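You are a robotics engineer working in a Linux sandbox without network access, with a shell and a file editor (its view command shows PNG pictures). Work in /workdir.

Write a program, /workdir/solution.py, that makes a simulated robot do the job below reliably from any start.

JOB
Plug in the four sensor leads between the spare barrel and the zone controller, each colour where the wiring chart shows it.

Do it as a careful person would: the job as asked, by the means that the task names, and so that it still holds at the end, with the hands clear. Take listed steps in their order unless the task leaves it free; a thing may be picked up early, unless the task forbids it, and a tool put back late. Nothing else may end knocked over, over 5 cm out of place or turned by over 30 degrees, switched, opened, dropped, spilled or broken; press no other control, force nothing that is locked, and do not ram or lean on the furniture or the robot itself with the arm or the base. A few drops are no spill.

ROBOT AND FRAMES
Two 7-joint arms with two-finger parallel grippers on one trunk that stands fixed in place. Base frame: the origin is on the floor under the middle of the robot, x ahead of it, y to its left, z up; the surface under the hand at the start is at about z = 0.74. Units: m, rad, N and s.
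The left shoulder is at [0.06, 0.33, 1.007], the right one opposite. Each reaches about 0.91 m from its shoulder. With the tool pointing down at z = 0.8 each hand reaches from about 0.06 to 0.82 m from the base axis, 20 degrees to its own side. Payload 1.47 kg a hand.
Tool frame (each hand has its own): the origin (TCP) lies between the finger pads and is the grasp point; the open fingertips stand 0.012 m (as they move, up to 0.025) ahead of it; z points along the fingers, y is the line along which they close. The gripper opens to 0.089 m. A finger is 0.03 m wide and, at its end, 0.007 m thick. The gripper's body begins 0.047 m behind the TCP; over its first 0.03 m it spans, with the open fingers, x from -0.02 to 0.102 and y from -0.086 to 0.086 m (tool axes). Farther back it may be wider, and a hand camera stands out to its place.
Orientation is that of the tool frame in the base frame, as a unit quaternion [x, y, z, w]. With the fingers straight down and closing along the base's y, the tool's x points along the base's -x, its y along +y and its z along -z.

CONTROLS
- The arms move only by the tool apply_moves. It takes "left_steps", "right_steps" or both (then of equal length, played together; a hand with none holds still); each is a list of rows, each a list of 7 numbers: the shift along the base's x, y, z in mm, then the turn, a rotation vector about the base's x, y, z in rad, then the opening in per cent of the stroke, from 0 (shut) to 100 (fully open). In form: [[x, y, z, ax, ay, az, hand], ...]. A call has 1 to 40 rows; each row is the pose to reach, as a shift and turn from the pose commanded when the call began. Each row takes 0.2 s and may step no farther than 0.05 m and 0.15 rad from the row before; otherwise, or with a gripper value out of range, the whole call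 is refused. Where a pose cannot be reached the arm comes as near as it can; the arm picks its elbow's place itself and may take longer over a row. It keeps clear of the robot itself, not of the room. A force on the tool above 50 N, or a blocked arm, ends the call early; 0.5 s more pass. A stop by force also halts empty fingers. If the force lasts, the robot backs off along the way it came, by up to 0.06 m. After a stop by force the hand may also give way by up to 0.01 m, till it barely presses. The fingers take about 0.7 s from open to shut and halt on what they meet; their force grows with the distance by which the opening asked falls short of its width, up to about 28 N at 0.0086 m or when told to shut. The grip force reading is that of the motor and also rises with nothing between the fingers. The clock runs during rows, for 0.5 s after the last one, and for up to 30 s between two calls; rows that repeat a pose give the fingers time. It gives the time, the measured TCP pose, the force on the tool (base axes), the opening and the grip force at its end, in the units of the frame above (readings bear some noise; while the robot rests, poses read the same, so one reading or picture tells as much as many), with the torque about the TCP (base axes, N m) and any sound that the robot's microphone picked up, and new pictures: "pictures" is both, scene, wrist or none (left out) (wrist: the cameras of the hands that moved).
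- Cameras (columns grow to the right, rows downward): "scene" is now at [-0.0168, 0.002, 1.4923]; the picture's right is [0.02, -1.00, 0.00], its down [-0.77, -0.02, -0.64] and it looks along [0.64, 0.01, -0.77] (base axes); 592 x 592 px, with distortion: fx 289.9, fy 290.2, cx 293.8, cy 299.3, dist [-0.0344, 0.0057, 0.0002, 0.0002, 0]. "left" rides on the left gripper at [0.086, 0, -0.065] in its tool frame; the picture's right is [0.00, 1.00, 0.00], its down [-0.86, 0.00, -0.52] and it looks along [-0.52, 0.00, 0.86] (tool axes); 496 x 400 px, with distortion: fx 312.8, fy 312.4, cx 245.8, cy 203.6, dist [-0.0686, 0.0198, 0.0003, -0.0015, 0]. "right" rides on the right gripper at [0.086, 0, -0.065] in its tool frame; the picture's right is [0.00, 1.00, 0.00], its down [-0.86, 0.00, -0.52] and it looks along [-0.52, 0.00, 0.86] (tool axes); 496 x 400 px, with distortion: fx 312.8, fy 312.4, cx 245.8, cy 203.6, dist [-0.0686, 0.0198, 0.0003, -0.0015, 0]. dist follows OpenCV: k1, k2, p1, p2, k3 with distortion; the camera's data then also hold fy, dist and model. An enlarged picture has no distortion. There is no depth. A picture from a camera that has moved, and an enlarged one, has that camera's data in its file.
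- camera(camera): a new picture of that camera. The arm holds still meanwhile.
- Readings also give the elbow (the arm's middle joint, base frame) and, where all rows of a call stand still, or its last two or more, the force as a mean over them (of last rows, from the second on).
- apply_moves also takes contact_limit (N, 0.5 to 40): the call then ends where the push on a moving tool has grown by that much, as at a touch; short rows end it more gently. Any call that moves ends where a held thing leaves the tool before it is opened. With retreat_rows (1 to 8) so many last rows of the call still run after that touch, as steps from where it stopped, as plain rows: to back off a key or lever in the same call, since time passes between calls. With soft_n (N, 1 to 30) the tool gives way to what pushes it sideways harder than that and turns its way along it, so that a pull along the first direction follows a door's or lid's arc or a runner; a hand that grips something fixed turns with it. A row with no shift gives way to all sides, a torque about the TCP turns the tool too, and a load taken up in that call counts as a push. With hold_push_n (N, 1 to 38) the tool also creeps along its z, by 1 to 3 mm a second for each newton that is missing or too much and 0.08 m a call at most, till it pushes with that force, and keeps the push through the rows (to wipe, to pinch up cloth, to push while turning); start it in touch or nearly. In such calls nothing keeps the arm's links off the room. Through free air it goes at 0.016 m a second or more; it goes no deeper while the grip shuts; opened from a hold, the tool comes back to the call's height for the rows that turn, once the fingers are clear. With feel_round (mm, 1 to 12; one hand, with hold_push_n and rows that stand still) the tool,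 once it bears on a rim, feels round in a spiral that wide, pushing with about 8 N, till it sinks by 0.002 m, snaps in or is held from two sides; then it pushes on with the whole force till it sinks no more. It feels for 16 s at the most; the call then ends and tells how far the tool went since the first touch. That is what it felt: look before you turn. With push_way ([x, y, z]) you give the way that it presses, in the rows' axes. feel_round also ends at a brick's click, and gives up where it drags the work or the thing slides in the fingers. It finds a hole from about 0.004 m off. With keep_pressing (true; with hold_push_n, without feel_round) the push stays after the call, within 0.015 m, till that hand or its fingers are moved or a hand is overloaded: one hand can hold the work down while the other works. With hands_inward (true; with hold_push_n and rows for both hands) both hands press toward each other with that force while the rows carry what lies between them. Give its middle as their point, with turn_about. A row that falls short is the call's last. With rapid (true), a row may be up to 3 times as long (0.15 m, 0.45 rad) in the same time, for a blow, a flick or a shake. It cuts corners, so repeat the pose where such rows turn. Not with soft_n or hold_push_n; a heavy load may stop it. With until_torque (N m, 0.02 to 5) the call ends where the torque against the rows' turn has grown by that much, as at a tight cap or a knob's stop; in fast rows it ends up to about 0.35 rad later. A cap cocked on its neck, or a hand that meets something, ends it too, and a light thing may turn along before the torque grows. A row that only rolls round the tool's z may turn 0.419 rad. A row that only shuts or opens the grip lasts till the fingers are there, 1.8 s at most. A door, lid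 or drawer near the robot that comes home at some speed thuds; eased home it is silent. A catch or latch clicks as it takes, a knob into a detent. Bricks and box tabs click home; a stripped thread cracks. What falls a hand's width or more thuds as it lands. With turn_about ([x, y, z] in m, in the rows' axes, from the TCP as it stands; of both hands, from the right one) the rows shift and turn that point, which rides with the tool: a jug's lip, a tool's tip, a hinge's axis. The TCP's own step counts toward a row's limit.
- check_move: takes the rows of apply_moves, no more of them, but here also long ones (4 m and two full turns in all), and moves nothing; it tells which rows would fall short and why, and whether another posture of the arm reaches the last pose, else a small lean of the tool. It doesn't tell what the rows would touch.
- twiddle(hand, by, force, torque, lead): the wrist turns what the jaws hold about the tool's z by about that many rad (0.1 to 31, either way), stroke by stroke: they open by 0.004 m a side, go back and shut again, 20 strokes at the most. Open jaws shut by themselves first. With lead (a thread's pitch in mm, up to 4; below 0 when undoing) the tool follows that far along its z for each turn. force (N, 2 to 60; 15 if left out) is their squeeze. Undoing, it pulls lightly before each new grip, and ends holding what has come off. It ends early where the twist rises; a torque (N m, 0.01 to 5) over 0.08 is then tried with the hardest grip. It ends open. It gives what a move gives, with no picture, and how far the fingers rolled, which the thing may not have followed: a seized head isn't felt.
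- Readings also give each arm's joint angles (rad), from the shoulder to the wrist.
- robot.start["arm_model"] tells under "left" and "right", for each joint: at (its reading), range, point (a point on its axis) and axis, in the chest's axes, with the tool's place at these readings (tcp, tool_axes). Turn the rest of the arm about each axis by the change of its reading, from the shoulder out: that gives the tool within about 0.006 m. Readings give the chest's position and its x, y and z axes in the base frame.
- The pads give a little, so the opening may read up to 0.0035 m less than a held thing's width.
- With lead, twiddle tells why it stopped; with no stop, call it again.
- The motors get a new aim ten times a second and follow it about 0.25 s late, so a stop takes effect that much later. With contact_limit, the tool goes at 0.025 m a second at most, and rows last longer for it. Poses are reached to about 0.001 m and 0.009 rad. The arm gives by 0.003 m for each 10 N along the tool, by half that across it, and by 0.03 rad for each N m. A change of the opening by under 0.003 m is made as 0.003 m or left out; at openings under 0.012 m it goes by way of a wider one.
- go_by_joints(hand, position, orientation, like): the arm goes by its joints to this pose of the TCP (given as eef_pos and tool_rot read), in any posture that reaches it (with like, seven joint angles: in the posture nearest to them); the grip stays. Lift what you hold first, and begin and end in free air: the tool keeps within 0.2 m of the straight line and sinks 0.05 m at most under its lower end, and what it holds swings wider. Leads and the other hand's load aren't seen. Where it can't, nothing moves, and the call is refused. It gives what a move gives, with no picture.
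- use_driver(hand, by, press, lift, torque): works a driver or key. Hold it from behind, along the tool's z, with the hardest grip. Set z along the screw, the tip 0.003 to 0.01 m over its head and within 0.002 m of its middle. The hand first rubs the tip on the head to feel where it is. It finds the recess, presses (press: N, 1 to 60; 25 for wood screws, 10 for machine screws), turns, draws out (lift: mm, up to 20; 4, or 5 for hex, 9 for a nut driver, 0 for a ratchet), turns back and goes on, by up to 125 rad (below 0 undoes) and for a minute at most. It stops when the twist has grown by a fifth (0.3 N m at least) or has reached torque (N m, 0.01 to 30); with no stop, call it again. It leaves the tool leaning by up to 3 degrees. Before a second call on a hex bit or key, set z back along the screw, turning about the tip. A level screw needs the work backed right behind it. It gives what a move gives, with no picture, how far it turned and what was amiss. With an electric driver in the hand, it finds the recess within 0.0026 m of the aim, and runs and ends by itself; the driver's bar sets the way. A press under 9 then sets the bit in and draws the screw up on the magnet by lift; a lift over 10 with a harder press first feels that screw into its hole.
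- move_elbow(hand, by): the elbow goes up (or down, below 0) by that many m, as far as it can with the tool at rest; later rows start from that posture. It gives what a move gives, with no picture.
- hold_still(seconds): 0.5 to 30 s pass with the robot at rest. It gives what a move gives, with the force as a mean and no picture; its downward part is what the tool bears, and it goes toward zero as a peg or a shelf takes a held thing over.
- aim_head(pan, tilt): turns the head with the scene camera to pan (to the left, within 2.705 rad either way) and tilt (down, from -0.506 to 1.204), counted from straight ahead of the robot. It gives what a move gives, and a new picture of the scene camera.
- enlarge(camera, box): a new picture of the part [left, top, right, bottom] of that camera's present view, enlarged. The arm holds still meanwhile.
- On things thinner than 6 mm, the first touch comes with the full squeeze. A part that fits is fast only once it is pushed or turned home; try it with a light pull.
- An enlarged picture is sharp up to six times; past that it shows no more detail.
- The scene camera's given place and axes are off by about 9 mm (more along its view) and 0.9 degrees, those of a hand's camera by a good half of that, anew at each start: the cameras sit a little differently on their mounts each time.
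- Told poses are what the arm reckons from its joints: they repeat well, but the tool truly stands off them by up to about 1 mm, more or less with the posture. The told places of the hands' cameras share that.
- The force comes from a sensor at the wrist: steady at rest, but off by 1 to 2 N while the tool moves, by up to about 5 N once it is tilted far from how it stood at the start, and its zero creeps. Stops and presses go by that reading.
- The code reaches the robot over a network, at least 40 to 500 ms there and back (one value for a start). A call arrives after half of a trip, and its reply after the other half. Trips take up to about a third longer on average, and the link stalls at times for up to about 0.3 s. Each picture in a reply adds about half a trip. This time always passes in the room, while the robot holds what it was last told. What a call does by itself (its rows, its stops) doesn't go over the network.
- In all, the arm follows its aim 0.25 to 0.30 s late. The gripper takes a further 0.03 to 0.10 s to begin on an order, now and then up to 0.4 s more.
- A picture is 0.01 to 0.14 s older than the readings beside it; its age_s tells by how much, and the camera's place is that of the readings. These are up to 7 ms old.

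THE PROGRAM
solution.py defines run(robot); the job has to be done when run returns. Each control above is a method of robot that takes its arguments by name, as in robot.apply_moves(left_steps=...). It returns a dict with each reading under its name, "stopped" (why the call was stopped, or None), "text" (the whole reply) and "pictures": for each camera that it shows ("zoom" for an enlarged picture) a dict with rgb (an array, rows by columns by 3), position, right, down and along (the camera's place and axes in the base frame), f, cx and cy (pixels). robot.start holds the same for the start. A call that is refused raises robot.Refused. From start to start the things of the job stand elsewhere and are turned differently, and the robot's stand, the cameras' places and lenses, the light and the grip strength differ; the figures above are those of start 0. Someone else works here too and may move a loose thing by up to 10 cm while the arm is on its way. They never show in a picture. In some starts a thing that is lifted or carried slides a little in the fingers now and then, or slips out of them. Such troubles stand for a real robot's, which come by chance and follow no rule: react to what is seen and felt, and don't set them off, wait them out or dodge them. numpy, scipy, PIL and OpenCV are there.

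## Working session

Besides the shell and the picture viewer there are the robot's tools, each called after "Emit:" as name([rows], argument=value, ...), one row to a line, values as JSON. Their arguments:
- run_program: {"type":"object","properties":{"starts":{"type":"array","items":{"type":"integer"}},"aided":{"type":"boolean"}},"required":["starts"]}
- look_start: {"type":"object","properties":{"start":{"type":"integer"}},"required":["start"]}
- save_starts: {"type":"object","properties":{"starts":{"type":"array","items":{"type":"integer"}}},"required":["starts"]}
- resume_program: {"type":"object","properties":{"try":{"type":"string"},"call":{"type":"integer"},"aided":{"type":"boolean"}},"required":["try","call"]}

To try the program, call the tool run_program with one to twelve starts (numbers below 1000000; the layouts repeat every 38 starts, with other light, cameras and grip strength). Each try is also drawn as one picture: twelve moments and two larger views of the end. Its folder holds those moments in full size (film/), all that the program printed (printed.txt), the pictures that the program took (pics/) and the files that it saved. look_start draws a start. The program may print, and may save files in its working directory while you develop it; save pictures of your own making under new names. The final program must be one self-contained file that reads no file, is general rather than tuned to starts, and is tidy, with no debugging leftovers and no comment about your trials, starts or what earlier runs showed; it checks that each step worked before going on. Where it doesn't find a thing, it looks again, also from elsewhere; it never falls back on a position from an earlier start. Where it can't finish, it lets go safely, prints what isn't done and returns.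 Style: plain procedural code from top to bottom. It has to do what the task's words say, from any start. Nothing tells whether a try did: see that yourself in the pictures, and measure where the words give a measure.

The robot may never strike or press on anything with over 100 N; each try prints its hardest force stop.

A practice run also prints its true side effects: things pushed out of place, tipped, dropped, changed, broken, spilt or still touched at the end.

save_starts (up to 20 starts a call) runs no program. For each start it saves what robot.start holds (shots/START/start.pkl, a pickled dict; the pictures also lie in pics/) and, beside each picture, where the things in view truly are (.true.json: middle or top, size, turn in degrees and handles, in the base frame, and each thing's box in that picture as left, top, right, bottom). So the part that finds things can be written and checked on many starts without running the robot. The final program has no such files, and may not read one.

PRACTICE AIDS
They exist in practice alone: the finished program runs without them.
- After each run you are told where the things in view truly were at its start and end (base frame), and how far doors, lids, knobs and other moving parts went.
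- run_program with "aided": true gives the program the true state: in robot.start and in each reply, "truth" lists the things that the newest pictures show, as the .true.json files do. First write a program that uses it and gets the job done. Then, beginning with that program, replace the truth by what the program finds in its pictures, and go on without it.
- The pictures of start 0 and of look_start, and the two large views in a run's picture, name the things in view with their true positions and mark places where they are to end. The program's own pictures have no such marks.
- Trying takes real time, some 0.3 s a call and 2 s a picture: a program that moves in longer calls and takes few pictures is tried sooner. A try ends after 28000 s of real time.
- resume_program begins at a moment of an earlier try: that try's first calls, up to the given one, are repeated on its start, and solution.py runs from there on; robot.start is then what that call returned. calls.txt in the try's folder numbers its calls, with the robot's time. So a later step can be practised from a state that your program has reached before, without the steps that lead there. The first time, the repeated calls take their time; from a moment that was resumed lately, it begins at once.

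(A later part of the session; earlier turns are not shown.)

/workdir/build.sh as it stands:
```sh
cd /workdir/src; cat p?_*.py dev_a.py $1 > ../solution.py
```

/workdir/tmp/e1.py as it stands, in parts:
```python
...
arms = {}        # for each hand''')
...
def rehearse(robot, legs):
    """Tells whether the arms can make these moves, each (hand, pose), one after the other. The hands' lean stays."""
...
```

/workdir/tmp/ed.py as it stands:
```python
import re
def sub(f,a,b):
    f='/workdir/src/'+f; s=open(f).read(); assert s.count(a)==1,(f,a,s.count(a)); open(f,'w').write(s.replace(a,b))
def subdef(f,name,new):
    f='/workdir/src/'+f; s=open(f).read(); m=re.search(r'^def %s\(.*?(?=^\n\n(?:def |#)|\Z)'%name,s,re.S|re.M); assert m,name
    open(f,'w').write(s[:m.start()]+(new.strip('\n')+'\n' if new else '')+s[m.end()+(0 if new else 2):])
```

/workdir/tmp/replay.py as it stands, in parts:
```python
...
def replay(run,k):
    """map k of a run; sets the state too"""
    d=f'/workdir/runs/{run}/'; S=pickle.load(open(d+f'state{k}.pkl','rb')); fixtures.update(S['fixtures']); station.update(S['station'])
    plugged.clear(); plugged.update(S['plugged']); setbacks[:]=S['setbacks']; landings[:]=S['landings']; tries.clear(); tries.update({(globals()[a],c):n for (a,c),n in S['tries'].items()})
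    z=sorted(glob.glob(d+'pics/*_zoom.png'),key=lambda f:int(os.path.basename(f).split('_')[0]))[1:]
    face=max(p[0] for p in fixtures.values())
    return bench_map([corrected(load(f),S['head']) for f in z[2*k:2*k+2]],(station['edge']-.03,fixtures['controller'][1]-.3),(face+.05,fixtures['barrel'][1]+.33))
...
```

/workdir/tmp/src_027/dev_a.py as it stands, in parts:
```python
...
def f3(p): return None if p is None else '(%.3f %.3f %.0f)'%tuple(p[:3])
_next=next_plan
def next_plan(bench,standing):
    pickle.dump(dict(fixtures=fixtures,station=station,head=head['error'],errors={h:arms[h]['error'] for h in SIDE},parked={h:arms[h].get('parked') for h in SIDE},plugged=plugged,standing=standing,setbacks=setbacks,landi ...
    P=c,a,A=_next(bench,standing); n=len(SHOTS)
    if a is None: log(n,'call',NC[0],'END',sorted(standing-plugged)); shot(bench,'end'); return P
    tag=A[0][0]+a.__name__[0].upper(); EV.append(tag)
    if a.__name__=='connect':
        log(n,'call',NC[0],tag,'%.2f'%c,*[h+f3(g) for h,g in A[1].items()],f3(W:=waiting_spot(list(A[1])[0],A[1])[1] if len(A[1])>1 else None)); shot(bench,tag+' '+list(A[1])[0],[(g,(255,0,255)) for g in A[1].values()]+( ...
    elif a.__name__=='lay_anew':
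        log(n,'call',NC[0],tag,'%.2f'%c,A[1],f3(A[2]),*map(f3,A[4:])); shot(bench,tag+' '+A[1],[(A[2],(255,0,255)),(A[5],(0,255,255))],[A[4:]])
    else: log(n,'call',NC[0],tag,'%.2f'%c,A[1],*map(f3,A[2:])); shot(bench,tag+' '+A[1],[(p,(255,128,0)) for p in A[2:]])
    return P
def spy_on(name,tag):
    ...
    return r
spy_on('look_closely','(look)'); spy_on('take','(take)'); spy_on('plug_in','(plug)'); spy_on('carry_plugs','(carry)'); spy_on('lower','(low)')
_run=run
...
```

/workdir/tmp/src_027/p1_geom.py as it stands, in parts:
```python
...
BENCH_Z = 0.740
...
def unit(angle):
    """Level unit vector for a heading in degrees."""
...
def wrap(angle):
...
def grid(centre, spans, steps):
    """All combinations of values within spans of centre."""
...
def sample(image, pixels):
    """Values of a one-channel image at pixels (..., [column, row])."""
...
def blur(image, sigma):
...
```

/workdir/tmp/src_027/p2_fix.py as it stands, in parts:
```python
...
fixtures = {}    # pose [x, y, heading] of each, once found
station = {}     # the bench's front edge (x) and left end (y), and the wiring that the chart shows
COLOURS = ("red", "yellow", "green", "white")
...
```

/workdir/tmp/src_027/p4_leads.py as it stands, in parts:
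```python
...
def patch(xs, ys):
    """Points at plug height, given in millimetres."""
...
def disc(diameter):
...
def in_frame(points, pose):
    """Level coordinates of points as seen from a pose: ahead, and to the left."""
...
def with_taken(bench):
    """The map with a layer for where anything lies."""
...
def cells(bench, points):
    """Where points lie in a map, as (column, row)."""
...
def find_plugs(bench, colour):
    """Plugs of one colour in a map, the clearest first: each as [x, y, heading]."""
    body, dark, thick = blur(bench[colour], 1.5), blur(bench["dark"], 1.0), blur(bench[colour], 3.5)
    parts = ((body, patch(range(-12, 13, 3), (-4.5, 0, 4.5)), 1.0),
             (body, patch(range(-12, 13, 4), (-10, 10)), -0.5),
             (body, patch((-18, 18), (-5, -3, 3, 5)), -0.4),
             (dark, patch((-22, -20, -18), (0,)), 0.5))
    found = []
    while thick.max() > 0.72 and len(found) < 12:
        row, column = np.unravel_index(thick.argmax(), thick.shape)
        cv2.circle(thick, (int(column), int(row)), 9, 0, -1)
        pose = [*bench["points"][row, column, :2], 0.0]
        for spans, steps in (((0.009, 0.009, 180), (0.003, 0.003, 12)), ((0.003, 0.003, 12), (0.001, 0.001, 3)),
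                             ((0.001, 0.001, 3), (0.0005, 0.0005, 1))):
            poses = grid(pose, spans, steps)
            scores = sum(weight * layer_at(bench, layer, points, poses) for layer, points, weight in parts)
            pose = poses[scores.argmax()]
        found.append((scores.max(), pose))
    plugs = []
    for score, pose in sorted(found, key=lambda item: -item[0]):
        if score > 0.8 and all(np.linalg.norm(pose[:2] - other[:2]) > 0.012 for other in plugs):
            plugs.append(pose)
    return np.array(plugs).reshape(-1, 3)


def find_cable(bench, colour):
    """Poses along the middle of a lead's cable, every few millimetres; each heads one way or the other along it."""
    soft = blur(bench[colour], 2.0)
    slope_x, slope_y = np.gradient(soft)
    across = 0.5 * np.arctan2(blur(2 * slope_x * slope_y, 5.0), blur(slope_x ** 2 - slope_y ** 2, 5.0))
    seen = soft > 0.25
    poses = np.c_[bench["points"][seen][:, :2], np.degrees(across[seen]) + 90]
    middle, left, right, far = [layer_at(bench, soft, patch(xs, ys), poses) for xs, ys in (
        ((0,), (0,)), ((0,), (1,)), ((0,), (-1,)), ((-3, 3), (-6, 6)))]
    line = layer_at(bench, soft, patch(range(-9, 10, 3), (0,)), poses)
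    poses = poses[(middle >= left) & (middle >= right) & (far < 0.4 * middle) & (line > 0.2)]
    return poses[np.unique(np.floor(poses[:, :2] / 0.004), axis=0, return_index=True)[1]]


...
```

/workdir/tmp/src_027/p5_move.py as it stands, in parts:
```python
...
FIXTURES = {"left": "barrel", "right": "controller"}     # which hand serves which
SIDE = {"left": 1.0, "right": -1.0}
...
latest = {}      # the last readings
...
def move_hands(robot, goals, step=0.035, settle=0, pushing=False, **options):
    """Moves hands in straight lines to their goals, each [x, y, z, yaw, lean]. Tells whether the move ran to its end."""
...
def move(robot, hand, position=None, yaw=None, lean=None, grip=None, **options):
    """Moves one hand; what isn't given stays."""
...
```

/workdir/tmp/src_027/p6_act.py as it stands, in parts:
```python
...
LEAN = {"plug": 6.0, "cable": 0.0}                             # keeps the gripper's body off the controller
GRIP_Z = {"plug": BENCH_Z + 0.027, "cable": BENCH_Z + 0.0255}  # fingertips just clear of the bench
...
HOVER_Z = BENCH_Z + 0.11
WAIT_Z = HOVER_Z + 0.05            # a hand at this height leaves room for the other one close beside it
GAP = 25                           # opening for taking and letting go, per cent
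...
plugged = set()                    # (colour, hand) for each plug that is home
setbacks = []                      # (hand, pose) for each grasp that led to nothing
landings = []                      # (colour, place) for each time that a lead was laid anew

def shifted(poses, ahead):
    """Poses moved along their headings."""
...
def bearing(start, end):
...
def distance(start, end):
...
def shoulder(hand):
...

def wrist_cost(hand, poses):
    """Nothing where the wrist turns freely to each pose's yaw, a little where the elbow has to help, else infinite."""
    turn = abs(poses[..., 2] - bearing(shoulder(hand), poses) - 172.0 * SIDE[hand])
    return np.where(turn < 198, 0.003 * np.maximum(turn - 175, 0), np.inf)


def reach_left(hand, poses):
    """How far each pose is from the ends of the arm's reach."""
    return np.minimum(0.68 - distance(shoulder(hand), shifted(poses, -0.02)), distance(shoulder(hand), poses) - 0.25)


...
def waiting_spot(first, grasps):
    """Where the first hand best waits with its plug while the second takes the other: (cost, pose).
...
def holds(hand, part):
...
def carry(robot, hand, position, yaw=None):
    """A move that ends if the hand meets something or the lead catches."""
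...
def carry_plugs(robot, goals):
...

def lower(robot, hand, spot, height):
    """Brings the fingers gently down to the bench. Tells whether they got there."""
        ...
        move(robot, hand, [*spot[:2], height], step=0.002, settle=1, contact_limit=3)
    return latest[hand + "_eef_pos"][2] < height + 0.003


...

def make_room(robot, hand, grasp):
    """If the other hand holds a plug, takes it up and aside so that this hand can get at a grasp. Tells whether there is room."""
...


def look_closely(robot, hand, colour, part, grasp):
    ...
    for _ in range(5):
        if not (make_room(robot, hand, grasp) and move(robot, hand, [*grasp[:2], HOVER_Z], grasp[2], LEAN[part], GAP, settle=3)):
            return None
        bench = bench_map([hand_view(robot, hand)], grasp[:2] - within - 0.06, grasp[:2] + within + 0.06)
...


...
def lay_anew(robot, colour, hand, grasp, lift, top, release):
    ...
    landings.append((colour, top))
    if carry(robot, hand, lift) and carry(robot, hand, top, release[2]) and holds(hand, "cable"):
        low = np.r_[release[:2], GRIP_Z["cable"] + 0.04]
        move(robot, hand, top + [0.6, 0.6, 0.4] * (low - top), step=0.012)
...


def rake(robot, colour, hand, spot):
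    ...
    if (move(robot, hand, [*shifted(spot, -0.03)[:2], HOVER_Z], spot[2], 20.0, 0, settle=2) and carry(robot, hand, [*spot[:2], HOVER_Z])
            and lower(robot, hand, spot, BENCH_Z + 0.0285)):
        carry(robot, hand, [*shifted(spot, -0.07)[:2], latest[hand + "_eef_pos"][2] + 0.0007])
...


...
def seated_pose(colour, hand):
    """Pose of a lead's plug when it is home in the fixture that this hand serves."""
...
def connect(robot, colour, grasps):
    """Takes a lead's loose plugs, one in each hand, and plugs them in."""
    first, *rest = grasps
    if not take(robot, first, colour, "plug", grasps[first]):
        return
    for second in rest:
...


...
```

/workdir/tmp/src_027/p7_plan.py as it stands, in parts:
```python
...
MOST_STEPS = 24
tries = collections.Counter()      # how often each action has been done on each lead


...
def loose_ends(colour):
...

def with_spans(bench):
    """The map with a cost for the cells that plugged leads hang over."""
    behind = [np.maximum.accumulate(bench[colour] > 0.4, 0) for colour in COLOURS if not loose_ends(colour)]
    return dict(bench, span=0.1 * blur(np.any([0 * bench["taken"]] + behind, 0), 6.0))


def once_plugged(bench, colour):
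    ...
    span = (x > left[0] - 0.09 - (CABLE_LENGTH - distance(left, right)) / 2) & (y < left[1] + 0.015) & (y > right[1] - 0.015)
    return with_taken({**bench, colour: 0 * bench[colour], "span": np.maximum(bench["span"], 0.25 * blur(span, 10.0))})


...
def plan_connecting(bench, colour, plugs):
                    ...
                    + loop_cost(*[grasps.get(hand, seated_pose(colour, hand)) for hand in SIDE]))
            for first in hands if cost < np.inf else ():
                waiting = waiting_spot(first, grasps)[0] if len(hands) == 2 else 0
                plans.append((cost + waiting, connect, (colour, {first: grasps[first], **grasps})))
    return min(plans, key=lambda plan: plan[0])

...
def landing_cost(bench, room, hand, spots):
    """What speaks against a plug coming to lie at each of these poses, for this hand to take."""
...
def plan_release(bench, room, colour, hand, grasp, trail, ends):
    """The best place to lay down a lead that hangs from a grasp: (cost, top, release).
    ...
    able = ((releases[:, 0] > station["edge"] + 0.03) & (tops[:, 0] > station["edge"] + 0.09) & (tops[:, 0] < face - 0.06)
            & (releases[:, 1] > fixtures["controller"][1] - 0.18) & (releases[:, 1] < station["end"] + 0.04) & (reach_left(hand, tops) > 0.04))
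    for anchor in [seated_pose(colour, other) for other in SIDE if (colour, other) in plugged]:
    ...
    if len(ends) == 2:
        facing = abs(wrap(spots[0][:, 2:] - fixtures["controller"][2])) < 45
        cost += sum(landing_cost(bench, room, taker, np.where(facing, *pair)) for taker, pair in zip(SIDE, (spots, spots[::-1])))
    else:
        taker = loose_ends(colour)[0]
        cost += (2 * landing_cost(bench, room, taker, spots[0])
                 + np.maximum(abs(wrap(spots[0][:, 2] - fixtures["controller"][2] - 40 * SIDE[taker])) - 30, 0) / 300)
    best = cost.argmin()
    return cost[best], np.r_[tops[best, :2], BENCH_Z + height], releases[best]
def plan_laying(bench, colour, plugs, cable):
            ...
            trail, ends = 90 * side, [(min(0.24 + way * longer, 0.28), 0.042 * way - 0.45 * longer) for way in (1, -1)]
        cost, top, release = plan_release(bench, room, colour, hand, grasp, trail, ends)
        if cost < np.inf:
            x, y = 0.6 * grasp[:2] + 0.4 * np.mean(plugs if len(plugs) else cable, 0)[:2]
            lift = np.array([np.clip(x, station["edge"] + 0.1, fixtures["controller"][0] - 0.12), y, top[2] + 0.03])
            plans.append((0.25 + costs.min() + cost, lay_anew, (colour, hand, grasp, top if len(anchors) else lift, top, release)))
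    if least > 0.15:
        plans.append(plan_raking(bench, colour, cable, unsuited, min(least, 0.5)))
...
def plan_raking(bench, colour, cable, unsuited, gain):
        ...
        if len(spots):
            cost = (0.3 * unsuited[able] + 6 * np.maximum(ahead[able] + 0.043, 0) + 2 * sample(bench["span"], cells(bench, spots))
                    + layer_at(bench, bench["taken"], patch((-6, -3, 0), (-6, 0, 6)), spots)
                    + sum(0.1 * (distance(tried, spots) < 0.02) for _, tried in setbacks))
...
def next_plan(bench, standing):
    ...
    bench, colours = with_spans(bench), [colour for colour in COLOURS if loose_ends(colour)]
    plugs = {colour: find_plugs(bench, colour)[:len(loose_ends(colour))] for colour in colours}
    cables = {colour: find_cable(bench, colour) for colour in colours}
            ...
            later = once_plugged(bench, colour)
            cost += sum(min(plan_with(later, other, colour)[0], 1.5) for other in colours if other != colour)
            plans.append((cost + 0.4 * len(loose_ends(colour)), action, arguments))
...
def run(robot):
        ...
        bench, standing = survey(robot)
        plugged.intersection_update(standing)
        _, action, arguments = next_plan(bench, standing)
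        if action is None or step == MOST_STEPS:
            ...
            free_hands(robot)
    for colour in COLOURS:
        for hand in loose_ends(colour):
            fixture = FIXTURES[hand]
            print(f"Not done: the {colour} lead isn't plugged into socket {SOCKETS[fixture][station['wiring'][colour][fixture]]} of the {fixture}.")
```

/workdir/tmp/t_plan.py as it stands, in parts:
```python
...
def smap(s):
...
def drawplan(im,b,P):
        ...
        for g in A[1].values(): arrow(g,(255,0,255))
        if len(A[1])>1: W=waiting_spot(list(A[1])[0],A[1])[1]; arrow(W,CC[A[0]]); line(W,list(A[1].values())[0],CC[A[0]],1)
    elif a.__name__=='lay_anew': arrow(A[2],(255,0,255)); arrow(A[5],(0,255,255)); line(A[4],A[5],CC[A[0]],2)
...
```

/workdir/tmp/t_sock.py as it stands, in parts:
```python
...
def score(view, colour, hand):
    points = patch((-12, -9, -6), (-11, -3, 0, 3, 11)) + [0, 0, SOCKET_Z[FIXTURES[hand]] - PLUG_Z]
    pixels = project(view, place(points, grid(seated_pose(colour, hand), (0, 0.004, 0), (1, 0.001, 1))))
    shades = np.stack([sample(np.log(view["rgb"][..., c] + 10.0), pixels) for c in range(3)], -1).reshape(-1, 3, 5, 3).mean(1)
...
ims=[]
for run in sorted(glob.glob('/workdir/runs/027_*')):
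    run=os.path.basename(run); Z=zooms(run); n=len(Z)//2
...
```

```bash
cd /workdir/tmp && cat >> e1.py <<'E'
# ---- reach and room between the arms
subdef('p6_act.py','wrist_cost','''def wrist_cost(hand, poses):
    """Nothing where the wrist turns freely to each pose's yaw, a little where the elbow has to help, else infinite.
    Far over on the other hand's side the elbow can't help."""
    turn = abs(poses[..., 2] - bearing(shoulder(hand), poses) - 172.0 * SIDE[hand])
    return np.where(turn < np.where(poses[..., 1] * SIDE[hand] > -0.06, 196, 176), 0.003 * np.maximum(turn - 175, 0), np.inf)
''')
subdef('p6_act.py','reach_left','''def reach_left(hand, poses, height=HOVER_Z):
    """How far each pose is from the ends of the arm's reach."""
    farthest = np.sqrt(0.737 ** 2 - (height - 0.713) ** 2) - 0.045
    return np.minimum(farthest - distance(shoulder(hand), shifted(poses, -0.02)), distance(shoulder(hand), poses) - 0.2)
''')
subdef('p6_act.py','arm_gap','''def off_line(points, start, end):
    """How far points are from the line between start and end, as seen from above."""
    way = end[..., :2] - start[..., :2]
    share = np.sum((points[..., :2] - start[..., :2]) * way, -1) / np.sum(way * way, -1)
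    return distance(points, start[..., :2] + np.clip(share, 0, 1)[..., None] * way)


def room_to_spare(waiter, spots, worker, start, goal):
    """For each spot where one hand may wait, by how much it clears the other hand and arm on their way from start to goal.
    The waiting hand is the higher one, so its forearm needs less room."""
    via = way_between(start, goal)[0]
    spots, path = spots[:, None], np.r_[np.linspace(start, via, 5)[:-1], np.linspace(via, goal, 4)][:, [0, 1, 3]]
    gaps = [off_line(shifted(one, -back), other, shifted(other, -0.08)) - 0.12
            for one, other in ((spots, path), (path, spots)) for back in (0.0, 0.08)]
    return np.min(gaps + [off_line(spots, path, shoulder(worker)) - 0.145, off_line(path, spots, shoulder(waiter)) - 0.10], (0, 2))


def above(grasp, part):
    """Pose of the hand when it hovers over a grasp."""
    return np.array([*grasp[:2], HOVER_Z, grasp[2], LEAN[part]])
''')
subdef('p6_act.py','waiting_spot','''def waiting_spot(first, grasp, second, start, goal, spare=0.0):
    """Where the first hand best waits with the plug taken at grasp while the second goes for the other plug: (cost, pose).
    Going sideways, and back by as much as the lift shortens the lead, drags the other plug least."""
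    spots = grid(grasp, (0.225, 0.225, 0), (0.015, 0.015, 1))
    ahead, left = in_frame(spots, grasp)
    able = ((reach_left(first, spots, WAIT_Z) > 0.0) & (room_to_spare(first, spots, second, start, goal) > spare) & (distance(spots, goal) < 0.36)
            & (spots[:, 0] > max(station["edge"], 0.2)) & (spots[:, 0] < fixtures["controller"][0] - 0.04))
    cost = np.where(able, wrist_cost(first, spots) + 0.3 * abs(left) + abs(ahead + 0.025)
                    + 2 * np.maximum(left * np.sign(in_frame(goal, grasp)[1]), 0), np.inf)
    return cost.min(), spots[cost.argmin()]
''')
subdef('p6_act.py','make_room','''def make_room(robot, hand, goal):
    """If the other hand holds a plug, takes it up and aside so that this hand can go to a pose and down from there.
    Tells whether there is room."""
    other = next(other for other in SIDE if other != hand)
    if not holds(other, "plug"):
        return True
    start, now = arms[hand]["pose"], arms[other]["pose"]
    legs = [(hand, pose) for pose in (*way_between(start, goal), goal - [0, 0, HOVER_Z - GRIP_Z["plug"], 0, 0])]
    if now[2] > WAIT_Z - 0.01 and room_to_spare(other, now[None, [0, 1, 3]], hand, start, goal)[0] > -0.015 and rehearse(robot, legs):
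        return True
    for spare in (0.0, 0.02, 0.045, 0.07):
        cost, spot = waiting_spot(other, arms[other]["taken_at"], hand, start, goal, spare)
        pose = np.r_[spot[:2], WAIT_Z, now[3:]]
        if cost < np.inf and rehearse(robot, [(other, pose + np.r_[0.012 * unit(bearing(pose, goal)), 0, 0])] + legs):
            return carry_plugs(robot, {other: pose})
    return False


def hover(robot, hand, part, grasp):
    """Brings the hand over a grasp, with the fingers a little open. Tells whether it got there."""
    start, goal = arms[hand]["pose"], above(grasp, part)
    arms[hand]["grip"] = GAP
    via, _ = way_between(start, goal)
    return (make_room(robot, hand, goal) and (distance(start, goal) < 0.1 or move_hands(robot, {hand: via}))
            and move_hands(robot, {hand: goal}, step=0.02, settle=3))
''')
sub('p6_act.py','''        if not (make_room(robot, hand, grasp) and move(robot, hand, [*grasp[:2], HOVER_Z], grasp[2], LEAN[part], GAP, settle=3)):
''','''        if not hover(robot, hand, part, grasp):
''')
sub('p6_act.py','''    if carry(robot, hand, lift) and carry(robot, hand, top, release[2]) and holds(hand, "cable"):
''','''    if carry(robot, hand, lift):
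        carry(robot, hand, top, release[2])
    if holds(hand, "cable") and not latest["stopped"] and arms[hand]["pose"][2] > top[2] - 0.05:
        top = arms[hand]["pose"][:3]
''')
sub('p6_act.py','''            and lower(robot, hand, spot, BENCH_Z + 0.0285)):''','''            and lower(robot, hand, spot, BENCH_Z + 0.0285, 0.005)):''')
sub('p6_act.py','def lower(robot, hand, spot, height):','def lower(robot, hand, spot, height, within=0.003):')
sub('p6_act.py','[2] < height + 0.003','[2] < height + within')
sub('p6_act.py','''    first, *rest = grasps
''','''    first, *rest = grasps
    tries[first, colour] += 1
''')
sub('p6_act.py','''landings = [] ''','''tries = collections.Counter()      # for each lead, how often an action was done on it, or a hand took it first
landings = [] ''')
sub('p7_plan.py','''tries = collections.Counter()      # how often each action has been done on each lead
''','')
sub('p7_plan.py','''            for first in hands if cost < np.inf else ():
                waiting = waiting_spot(first, grasps)[0] if len(hands) == 2 else 0
                plans.append((cost + waiting, connect, (colour, {first: grasps[first], **grasps})))
''','''            for first, *rest in itertools.permutations(hands) if cost < np.inf else ():
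                waiting = sum(waiting_spot(first, grasps[first], hand, PARKED[hand], above(grasps[hand], "plug"))[0] for hand in rest)
                plans.append((cost + waiting + 0.1 * tries[first, colour], connect, (colour, {first: grasps[first], **grasps})))
''')
sub('p7_plan.py','(reach_left(hand, tops) > 0.04))','(reach_left(hand, tops, BENCH_Z + height) > 0))')
sub('p7_plan.py','''        cost, top, release = plan_release(bench, room, colour, hand, grasp, trail, ends)
        if cost < np.inf:
            x, y = 0.6 * grasp[:2] + 0.4 * np.mean(plugs if len(plugs) else cable, 0)[:2]
            lift = np.array([np.clip(x, station["edge"] + 0.1, fixtures["controller"][0] - 0.12), y, top[2] + 0.03])
''','''        cost, top, release = plan_release(bench, room, colour, hand, grasp, trail, ends)
        x, y = 0.6 * grasp[:2] + 0.4 * np.mean(plugs if len(plugs) else cable, 0)[:2]
        x = np.clip(x, station["edge"] + 0.1, fixtures["controller"][0] - 0.12)
        if cost < np.inf and reach_left(hand, np.array([x, y, grasp[2]]), top[2] + 0.03) > 0:
            lift = np.array([x, y, top[2] + 0.03])
''')
# ---- sockets
sub('p7_plan.py','(0, 0.004, 0), (1, 0.001, 1)','(0, 0.012, 0), (1, 0.001, 1)')
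sub('p7_plan.py','''        plugged.intersection_update(standing)
''','''        for colour, hand in plugged - standing:
            if len(find_plugs(bench, colour)) > len(loose_ends(colour)):
                plugged.remove((colour, hand))
''')
sub('p7_plan.py','''    for colour in COLOURS:
        for hand in loose_ends(colour):
            fixture = FIXTURES[hand]
''','''    for colour, (hand, fixture) in itertools.product(COLOURS, FIXTURES.items()):
        if (colour, hand) not in plugged & standing:
''')
subdef('p7_plan.py','with_spans','''def with_spans(bench):
    """The map with a cost for the cells that plugged leads hang over, and a higher one where the hand would meet their plugs."""
    behind = [np.maximum.accumulate(bench[colour] > 0.4, 0) for colour in COLOURS if not loose_ends(colour)]
    return dict(bench, span=0.1 * blur(np.any([0 * bench["taken"]] + behind, 0), 6.0) + sum(by_plug(bench, *end) for end in plugged))
''')
sub('p7_plan.py','def with_spans(bench):','''def by_plug(bench, colour, hand):
    """A cost for the cells where the hand would meet this plug in its socket."""
    pose = seated_pose(colour, hand)
    return np.clip(15 * (0.065 - off_line(bench["points"], pose, shifted(pose, -0.05))), 0, 0.4)


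def with_spans(bench):''')
sub('p7_plan.py','''    return with_taken({**bench, colour: 0 * bench[colour], "span": np.maximum(bench["span"], 0.25 * blur(span, 10.0))})''',
'''    span = np.maximum(bench["span"], 0.25 * blur(span, 10.0)) + sum(by_plug(bench, colour, hand) for hand in loose_ends(colour))
    return with_taken({**bench, colour: 0 * bench[colour], "span": span})''')
sub('p7_plan.py','+ 2 * sample(bench["span"], cells(bench, spots))\n                    + layer_at','+ 8 * sample(bench["span"], cells(bench, spots))\n                    + layer_at')
sub('p7_plan.py','[0], 1.5) for other','[0], 2.5) for other')
sub('dev_a.py','W:=waiting_spot(list(A[1])[0],A[1])[1] if len(A[1])>1 else None','W:=wspot(A[1])')
sub('dev_a.py','_next=next_plan','''def wspot(G):
    if len(G)<2: return None
    a,b=G; return waiting_spot(a,G[a],b,PARKED[b],above(G[b],'plug'))[1]
_next=next_plan''')
sub('dev_a.py','tries={(a.__name__,c):n','tries={(getattr(a,"__name__",a),c):n')
sub('dev_a.py',"spy_on('look_closely','(look)');","spy_on('rehearse','(reh)'); spy_on('hover','(hover)'); spy_on('look_closely','(look)');")
E
python3 e1.py && sed -i 's/tries.update({(globals()\[a\],c)/tries.update({(globals().get(a,a),c)/' replay.py && sed -i "s/W=waiting_spot(list(A\[1\])\[0\],A\[1\])\[1\];/G=A[1]; f,s2=G; W=waiting_spot(f,G[f],s2,PARKED[s2],above(G[s2],'plug'))[1];/" t_plan.py && sed -i 's/(0, 0.004, 0)/(0, 0.012, 0)/' t_sock.py && python3 t_sock.py
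cat > t_dir.py <<'E'
from t_plan import *
src=open('/workdir/src/p4_leads.py').read()
old=find_plugs
m=re.search(r'^def find_plugs.*?(?=^\n\ndef )',src,re.S|re.M)[0]
new=m.replace('''             (dark, patch((-22, -20, -18), (0,)), 0.5))''','''             (dark, patch((-22, -20, -18), (0,)), 0.5),
             (cord, patch((-38, -34), (0,)), 0.15),
             (cord, patch((34, 38), (0,)), -0.15))''').replace("    parts = (","    cord = cv2.dilate(body, disc(9))\n    parts = (")
exec(new)
n=0
for run in sorted(glob.glob('/workdir/runs/027_*')):
    run=os.path.basename(run)
    for k in range(0,len(glob.glob(f'/workdir/runs/{run}/state*.pkl'))):
        b=smap(f'{run}:{k}')
        for c in COLOURS:
            if not loose_ends(c): continue
            A,B=old(b,c),find_plugs(b,c); n+=1
            if len(A)!=len(B) or len(B)!=2 or any(abs(wrap(B[distance(a,B).argmin(),2]-a[2]))>6 for a in A): print(run,k,c,A.round(3).tolist(),B.round(3).tolist())
print(n)
E
time python3 t_dir.py
```

```text
027_start0 0.10 -0.02 -0.02 -0.06 0.04 0.01 0.01 0.01 | 1.32 1.44 -0.01 1.54 1.40 1.67 0.03 1.57
027_start11 0.01 0.01 0.03 -0.05 0.01 0.01 0.02 -0.00 | 1.08 1.28 0.68 -0.03 1.32 1.61 1.08 0.04
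027_start17 0.02 0.02 0.06 -0.01 0.01 0.02 0.01 0.02 | 1.31 0.04 0.81 1.52 1.41 0.04 1.11 1.74
027_start2 0.01 -0.01 0.01 -0.00 0.00 0.01 0.02 0.00 | 1.19 1.18 0.63 1.26 1.40 1.62 1.02 1.66
027_start24 0.03 0.01 0.02 0.02 0.07 0.03 0.03 0.02 | 1.18 1.30 0.75 1.50 1.45 1.66 1.08 1.65
027_start28 0.06 -0.07 0.04 -0.09 0.01 0.01 0.02 0.02 | 1.23 1.19 0.87 1.53 1.33 1.58 1.00 1.59
027_start29 0.02 0.02 0.07 -0.05 0.02 0.02 0.01 0.01 | 0.65 0.81 0.06 1.34 1.31 1.64 0.02 1.57
027_start4 0.04 0.04 0.01 -0.04 0.01 0.02 0.01 0.01 | 0.85 0.96 0.58 1.02 1.33 1.58 0.96 1.55
027_start5 -0.04 -0.03 0.03 -0.06 0.02 0.02 0.01 0.00 | 1.20 1.25 0.85 1.36 1.30 1.65 0.95 1.54
027_start7 0.03 0.02 0.02 0.13 0.01 0.01 0.02 0.00 | 1.28 1.45 0.92 1.61 1.47 1.69 1.10 1.70
027_start11 9 red [[0.573, 0.251, -96.0]] [[0.573, 0.251, -96.0]]
027_start11 10 red [[0.56, 0.256, -102.0], [0.556, 0.231, -113.0], [0.546, -0.072, 103.0], [0.557, 0.209, -125.0]] [[0.561, 0.265, 93.0], [0.557, 0.228, -108.0], [0.545, -0.072, 104.0], [0.557, 0.209, -125.0]]
027_start11 11 red [[0.573, 0.252, -96.0]] [[0.573, 0.252, -96.0]]
027_start11 12 red [[0.573, 0.252, -96.0]] [[0.573, 0.252, -96.0]]
027_start11 13 red [[0.573, 0.251, -97.0]] [[0.573, 0.251, -97.0]]
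027_start11 14 red [[0.573, 0.251, -97.0]] [[0.573, 0.251, -97.0]]
027_start11 15 red [[0.573, 0.252, -96.0]] [[0.573, 0.252, -96.0]]
027_start11 16 red [[0.574, 0.252, -95.0]] [[0.574, 0.252, -95.0]]
027_start17 1 green [[0.339, 0.215, 47.0], [0.322, 0.179, 60.0]] [[0.339, 0.215, 47.0], [0.322, 0.179, -98.0]]
027_start17 2 green [[0.339, 0.215, 47.0], [0.322, 0.179, 60.0]] [[0.339, 0.215, 47.0], [0.322, 0.179, -99.0]]
027_start17 3 green [[0.339, 0.215, 47.0], [0.322, 0.179, 60.0]] [[0.339, 0.215, 47.0], [0.322, 0.179, -99.0]]
027_start17 15 yellow [[0.315, -0.198, 55.0], [0.289, -0.213, 41.0]] [[0.315, -0.198, 55.0], [0.287, -0.212, 53.0]]
027_start2 2 white [[0.526, -0.176, 120.0]] [[0.526, -0.176, 120.0]]
027_start2 3 white [[0.526, -0.176, 120.0]] [[0.526, -0.176, 120.0]]
027_start2 4 white [[0.526, -0.176, 120.0]] [[0.526, -0.176, 120.0]]
027_start29 8 green [[0.486, 0.195, 45.0]] [[0.486, 0.195, 45.0]]
027_start4 5 white [[0.522, -0.075, 98.0]] [[0.522, -0.075, 98.0]]
027_start5 9 green [[0.495, 0.113, -102.0], [0.401, 0.237, 40.0]] [[0.495, 0.113, -102.0], [0.401, 0.236, -126.0]]
027_start5 10 green [[0.495, 0.113, -102.0], [0.401, 0.237, 40.0]] [[0.495, 0.113, -102.0], [0.401, 0.236, -126.0]]
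027_start7 0 white [[0.399, -0.17, 75.0], [0.356, -0.165, 81.0], [0.185, -0.481, -83.0]] [[0.356, -0.165, 81.0], [0.399, -0.17, 75.0]]
027_start7 1 white [[0.344, -0.172, 65.0], [0.392, -0.178, 87.0], [0.185, -0.48, -83.0]] [[0.344, -0.172, 65.0], [0.392, -0.178, 87.0], [0.185, -0.48, -83.0]]
027_start7 2 white [[0.353, 0.145, 81.0], [0.431, 0.103, 98.0], [0.185, -0.48, -83.0]] [[0.431, 0.103, 98.0], [0.353, 0.145, 81.0], [0.185, -0.48, -83.0]]
308
real	1m1.638s
user	1m1.898s
sys	0m0.332s
```

```bash
cd /workdir/tmp && cat > e2.py <<'E'
from ed import *
sub('p4_leads.py','''             (dark, patch((-22, -20, -18), (0,)), 0.5))''','''             (dark, patch((-22, -20, -18), (0,)), 0.5),
             (cord, patch((-38, -34), (0,)), 0.08),
             (cord, patch((34, 38), (0,)), -0.08))''')
sub('p4_leads.py',"    parts = (","    cord = cv2.dilate(body, disc(9))\n    parts = (")
sub('p7_plan.py','def by_plug(','''def loose_plugs(bench, colour):
    """A lead's plugs in the map, without those in their sockets, which show behind their true places."""
    plugs = find_plugs(bench, colour)
    for hand in set(SIDE) - set(loose_ends(colour)):
        plugs = plugs[distance(shifted(seated_pose(colour, hand), 0.035), plugs) > 0.03]
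    return plugs


def by_plug(''')
sub('p7_plan.py','{colour: find_plugs(bench, colour)[:len','{colour: loose_plugs(bench, colour)[:len')
sub('p7_plan.py','if len(find_plugs(bench, colour)) > len','if len(loose_plugs(bench, colour)) > len')
E
python3 e2.py && sed -i "s/^old=find_plugs/exec(re.search(r'^def find_plugs.*?(?=^\\\\n\\\\ndef )',open('src_027\/p4_leads.py').read(),re.S|re.M)[0].replace('find_plugs','old'))/; s/^exec(new)//" t_dir.py && python3 t_dir.py | grep -v "start11\|start7" ; python3 t_plan.py 027_start{0,24,4,7,11,28,29,2,17,5}:0 027_start29:5 027_start29:12 027_start0:5 027_start0:14 027_start28:5 027_start28:10
```

```text
027_start2 2 white [[0.526, -0.176, 120.0]] [[0.526, -0.176, 120.0]]
027_start2 3 white [[0.526, -0.176, 120.0]] [[0.526, -0.176, 120.0]]
027_start2 4 white [[0.526, -0.176, 120.0]] [[0.526, -0.176, 120.0]]
027_start29 8 green [[0.486, 0.195, 45.0]] [[0.486, 0.195, 45.0]]
027_start4 5 white [[0.522, -0.075, 98.0]] [[0.522, -0.075, 98.0]]
027_start5 9 green [[0.495, 0.113, -102.0], [0.401, 0.237, 40.0]] [[0.495, 0.113, -102.0], [0.401, 0.236, -126.0]]
027_start5 10 green [[0.495, 0.113, -102.0], [0.401, 0.237, 40.0]] [[0.495, 0.113, -102.0], [0.401, 0.236, -126.0]]
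308
027_start0:0 rC2.01 | rC0.07 yC0.09 gR0.61 wC0.05 2.2s
027_start24:0 wL2.00 | rC0.04 yL0.58 gL0.34 wL0.34 3.4s
027_start4:0 gL1.78 | rL0.43 yC0.04 gL0.46 wC0.04 2.6s
027_start7:0 wL2.49 | rC0.05 yL0.45 gR0.68 wL0.55 2.8s
027_start11:0 gC1.90 | rC0.04 yC0.04 gC0.04 wL0.62 2.0s
027_start28:0 wC1.65 | rC0.06 yC0.04 gR0.61 wC0.03 1.8s
027_start29:0 wL2.12 | rC0.16 yL0.57 gR0.63 wL0.47 2.1s
027_start2:0 gL1.72 | rL0.41 yC0.06 gL0.42 wL0.32 2.6s
027_start17:0 gL2.38 | rL0.65 yL0.40 gL0.57 wL0.47 3.3s
027_start5:0 wL1.81 | rC0.09 yC0.10 gL0.45 wL0.26 1.8s
027_start29:5 gC1.47 | rC0.16 yL0.39 gC0.13 1.5s
027_start29:12 gL1.66 | gL0.86 0.5s
027_start0:5 wC1.51 | gR0.61 wC0.10 0.7s
027_start0:14 gC0.98 | gC0.18 0.3s
027_start28:5 rC0.92 | rC0.08 yC0.04 0.6s
027_start28:10 rC1.34 | rC0.50 yC0.04 0.7s
```

View /workdir/tmp/a.png

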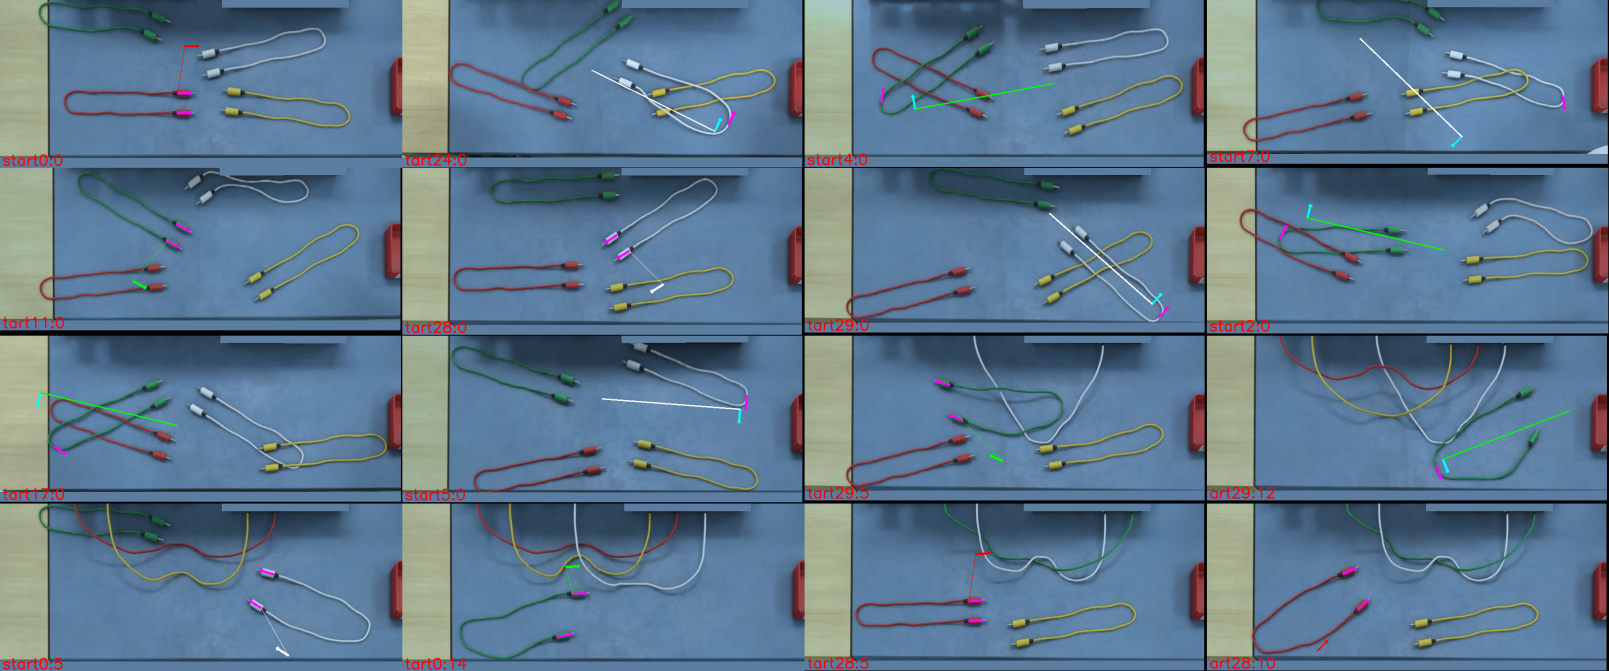

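```bash
cd /workdir/tmp && cat > e3.py <<'E'
from ed import *
sub('p7_plan.py','0.25 * blur(span, 10.0)','0.8 * blur(span, 10.0)')
sub('p7_plan.py','''        facing = abs(wrap(spots[0][:, 2:] - fixtures["controller"][2])) < 45
        cost += sum(landing_cost(bench, room, taker, np.where(facing, *pair)) for taker, pair in zip(SIDE, (spots, spots[::-1])))
''','''        facing = abs(wrap(spots[0][:, 2:] - fixtures["controller"][2])) < 45
        for taker, pair in zip(SIDE, (spots, spots[::-1])):
            taken = np.where(facing, *pair)
            taken[:, 2:] = np.where(facing, wrap(taken[:, 2:]), taken[:, 2:] % (360 * SIDE[taker]))
            cost += landing_cost(bench, room, taker, taken)
            cost += sum(np.minimum(wrist_cost(taker, taken + [0, 0, off]), 0.1) for off in (-25, 0, 25))
''')
E
python3 e3.py;  python3 t_plan.py 027_start{0,24,4,7,11,28,29,2,17,5}:0 027_start29:3 027_start29:4 027_start29:12 027_start5:3 027_start17:3 027_start17:10
```

```text
027_start0:0 rC2.03 | rC0.07 yC0.09 gR0.61 wC0.05 1.8s
027_start24:0 wL2.07 | rC0.04 yL0.60 gL0.34 wL0.36 2.9s
027_start4:0 gL1.83 | rL0.47 yC0.04 gL0.46 wC0.04 2.8s
027_start7:0 wL2.60 | rC0.05 yL0.51 gR0.68 wL0.65 2.9s
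027_start11:0 wL2.46 | rC0.04 yC0.04 gC0.04 wL0.63 2.2s
027_start28:0 wC1.75 | rC0.06 yC0.04 gR0.61 wC0.03 2.0s
027_start29:0 wL2.20 | rC0.16 yL0.57 gR0.63 wL0.49 2.4s
027_start2:0 gL1.77 | rL0.42 yC0.06 gL0.42 wL0.32 3.0s
027_start17:0 gL2.46 | rL0.65 yL0.40 gL0.57 wL0.47 3.4s
027_start5:0 wL1.87 | rC0.09 yC0.10 gL0.45 wL0.26 1.9s
027_start29:3 gR1.98 | rC0.16 yL0.39 gR0.63 1.5s
027_start29:4 gL1.98 | rC0.16 yL0.39 gL0.63 1.7s
027_start29:12 gL1.72 | gL0.92 0.5s
027_start5:3 gL1.51 | rC0.09 yC0.10 gL0.52 1.0s
027_start17:3 gL1.97 | rL0.54 yC0.31 gL0.73 2.0s
027_start17:10 yL1.22 | yL0.42 0.5s
```

View /workdir/tmp/a.png

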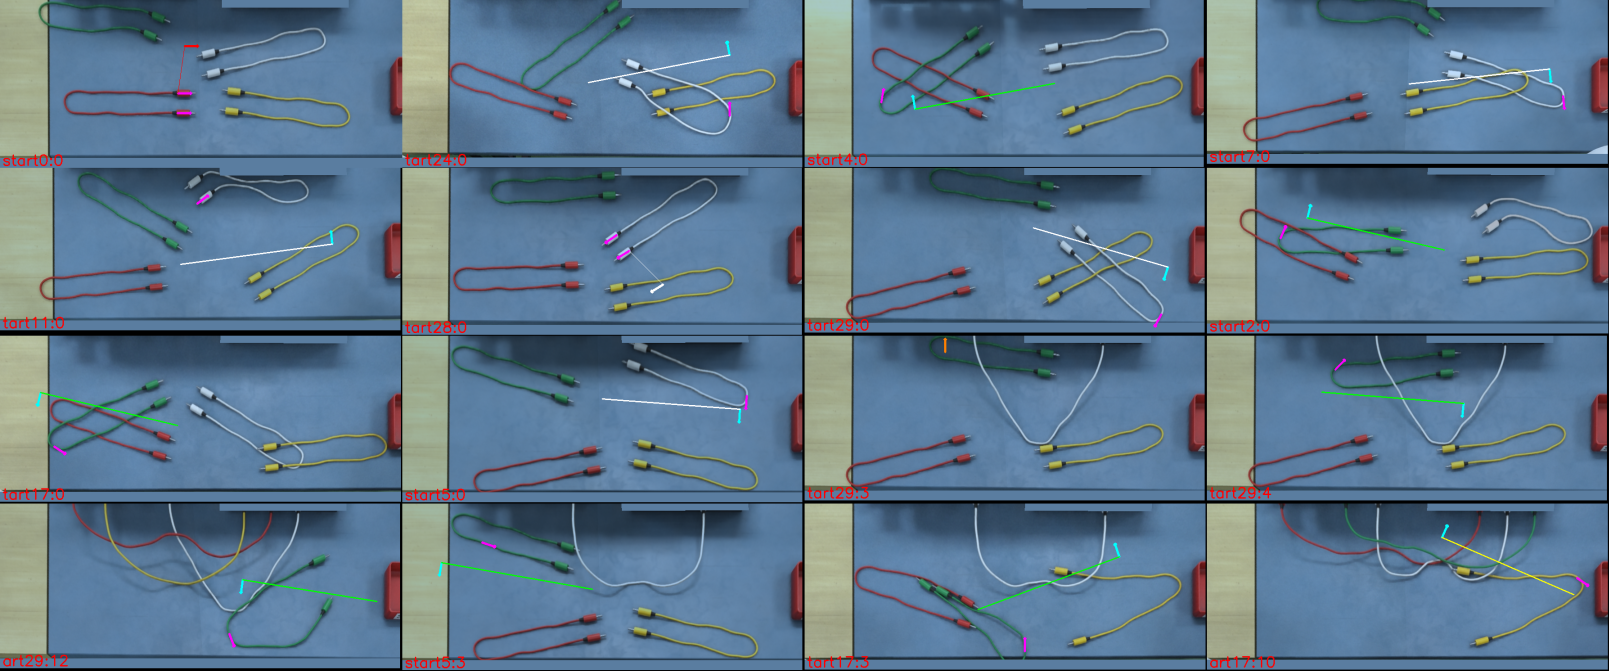

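```bash
cd /workdir/tmp && cat > e4.py <<'E'
from ed import *
sub('p4_leads.py','''    return poses[np.unique(np.floor(poses[:, :2] / 0.004), axis=0, return_index=True)[1]]
''','''    poses = poses[np.unique(np.floor(poses[:, :2] / 0.004), axis=0, return_index=True)[1]]
    apart = np.linalg.norm(poses[:, None, :2] - poses[:, :2], axis=2)
    return poses[((apart > 0.016) & (apart < 0.028)).sum(1) > 1]
''')
sub('p4_leads.py','''each heads one way or the other along it."""''','''each heads one way or the other along it.
    Short bits, such as bright pins, are left out."""''')
E
python3 e4.py;  python3 t_plan.py 027_start{11,7,0,5}:0; cd ..; ./build.sh
```

```text
027_start11:0 wR2.45 | rC0.04 yC0.04 gC0.04 wR0.61 2.0s
027_start7:0 wL2.60 | rC0.05 yL0.51 gR0.68 wL0.65 2.6s
027_start0:0 rC2.03 | rC0.07 yC0.09 gR0.61 wC0.05 2.0s
027_start5:0 wL1.87 | rC0.09 yC0.10 gL0.45 wL0.26 1.8s
```

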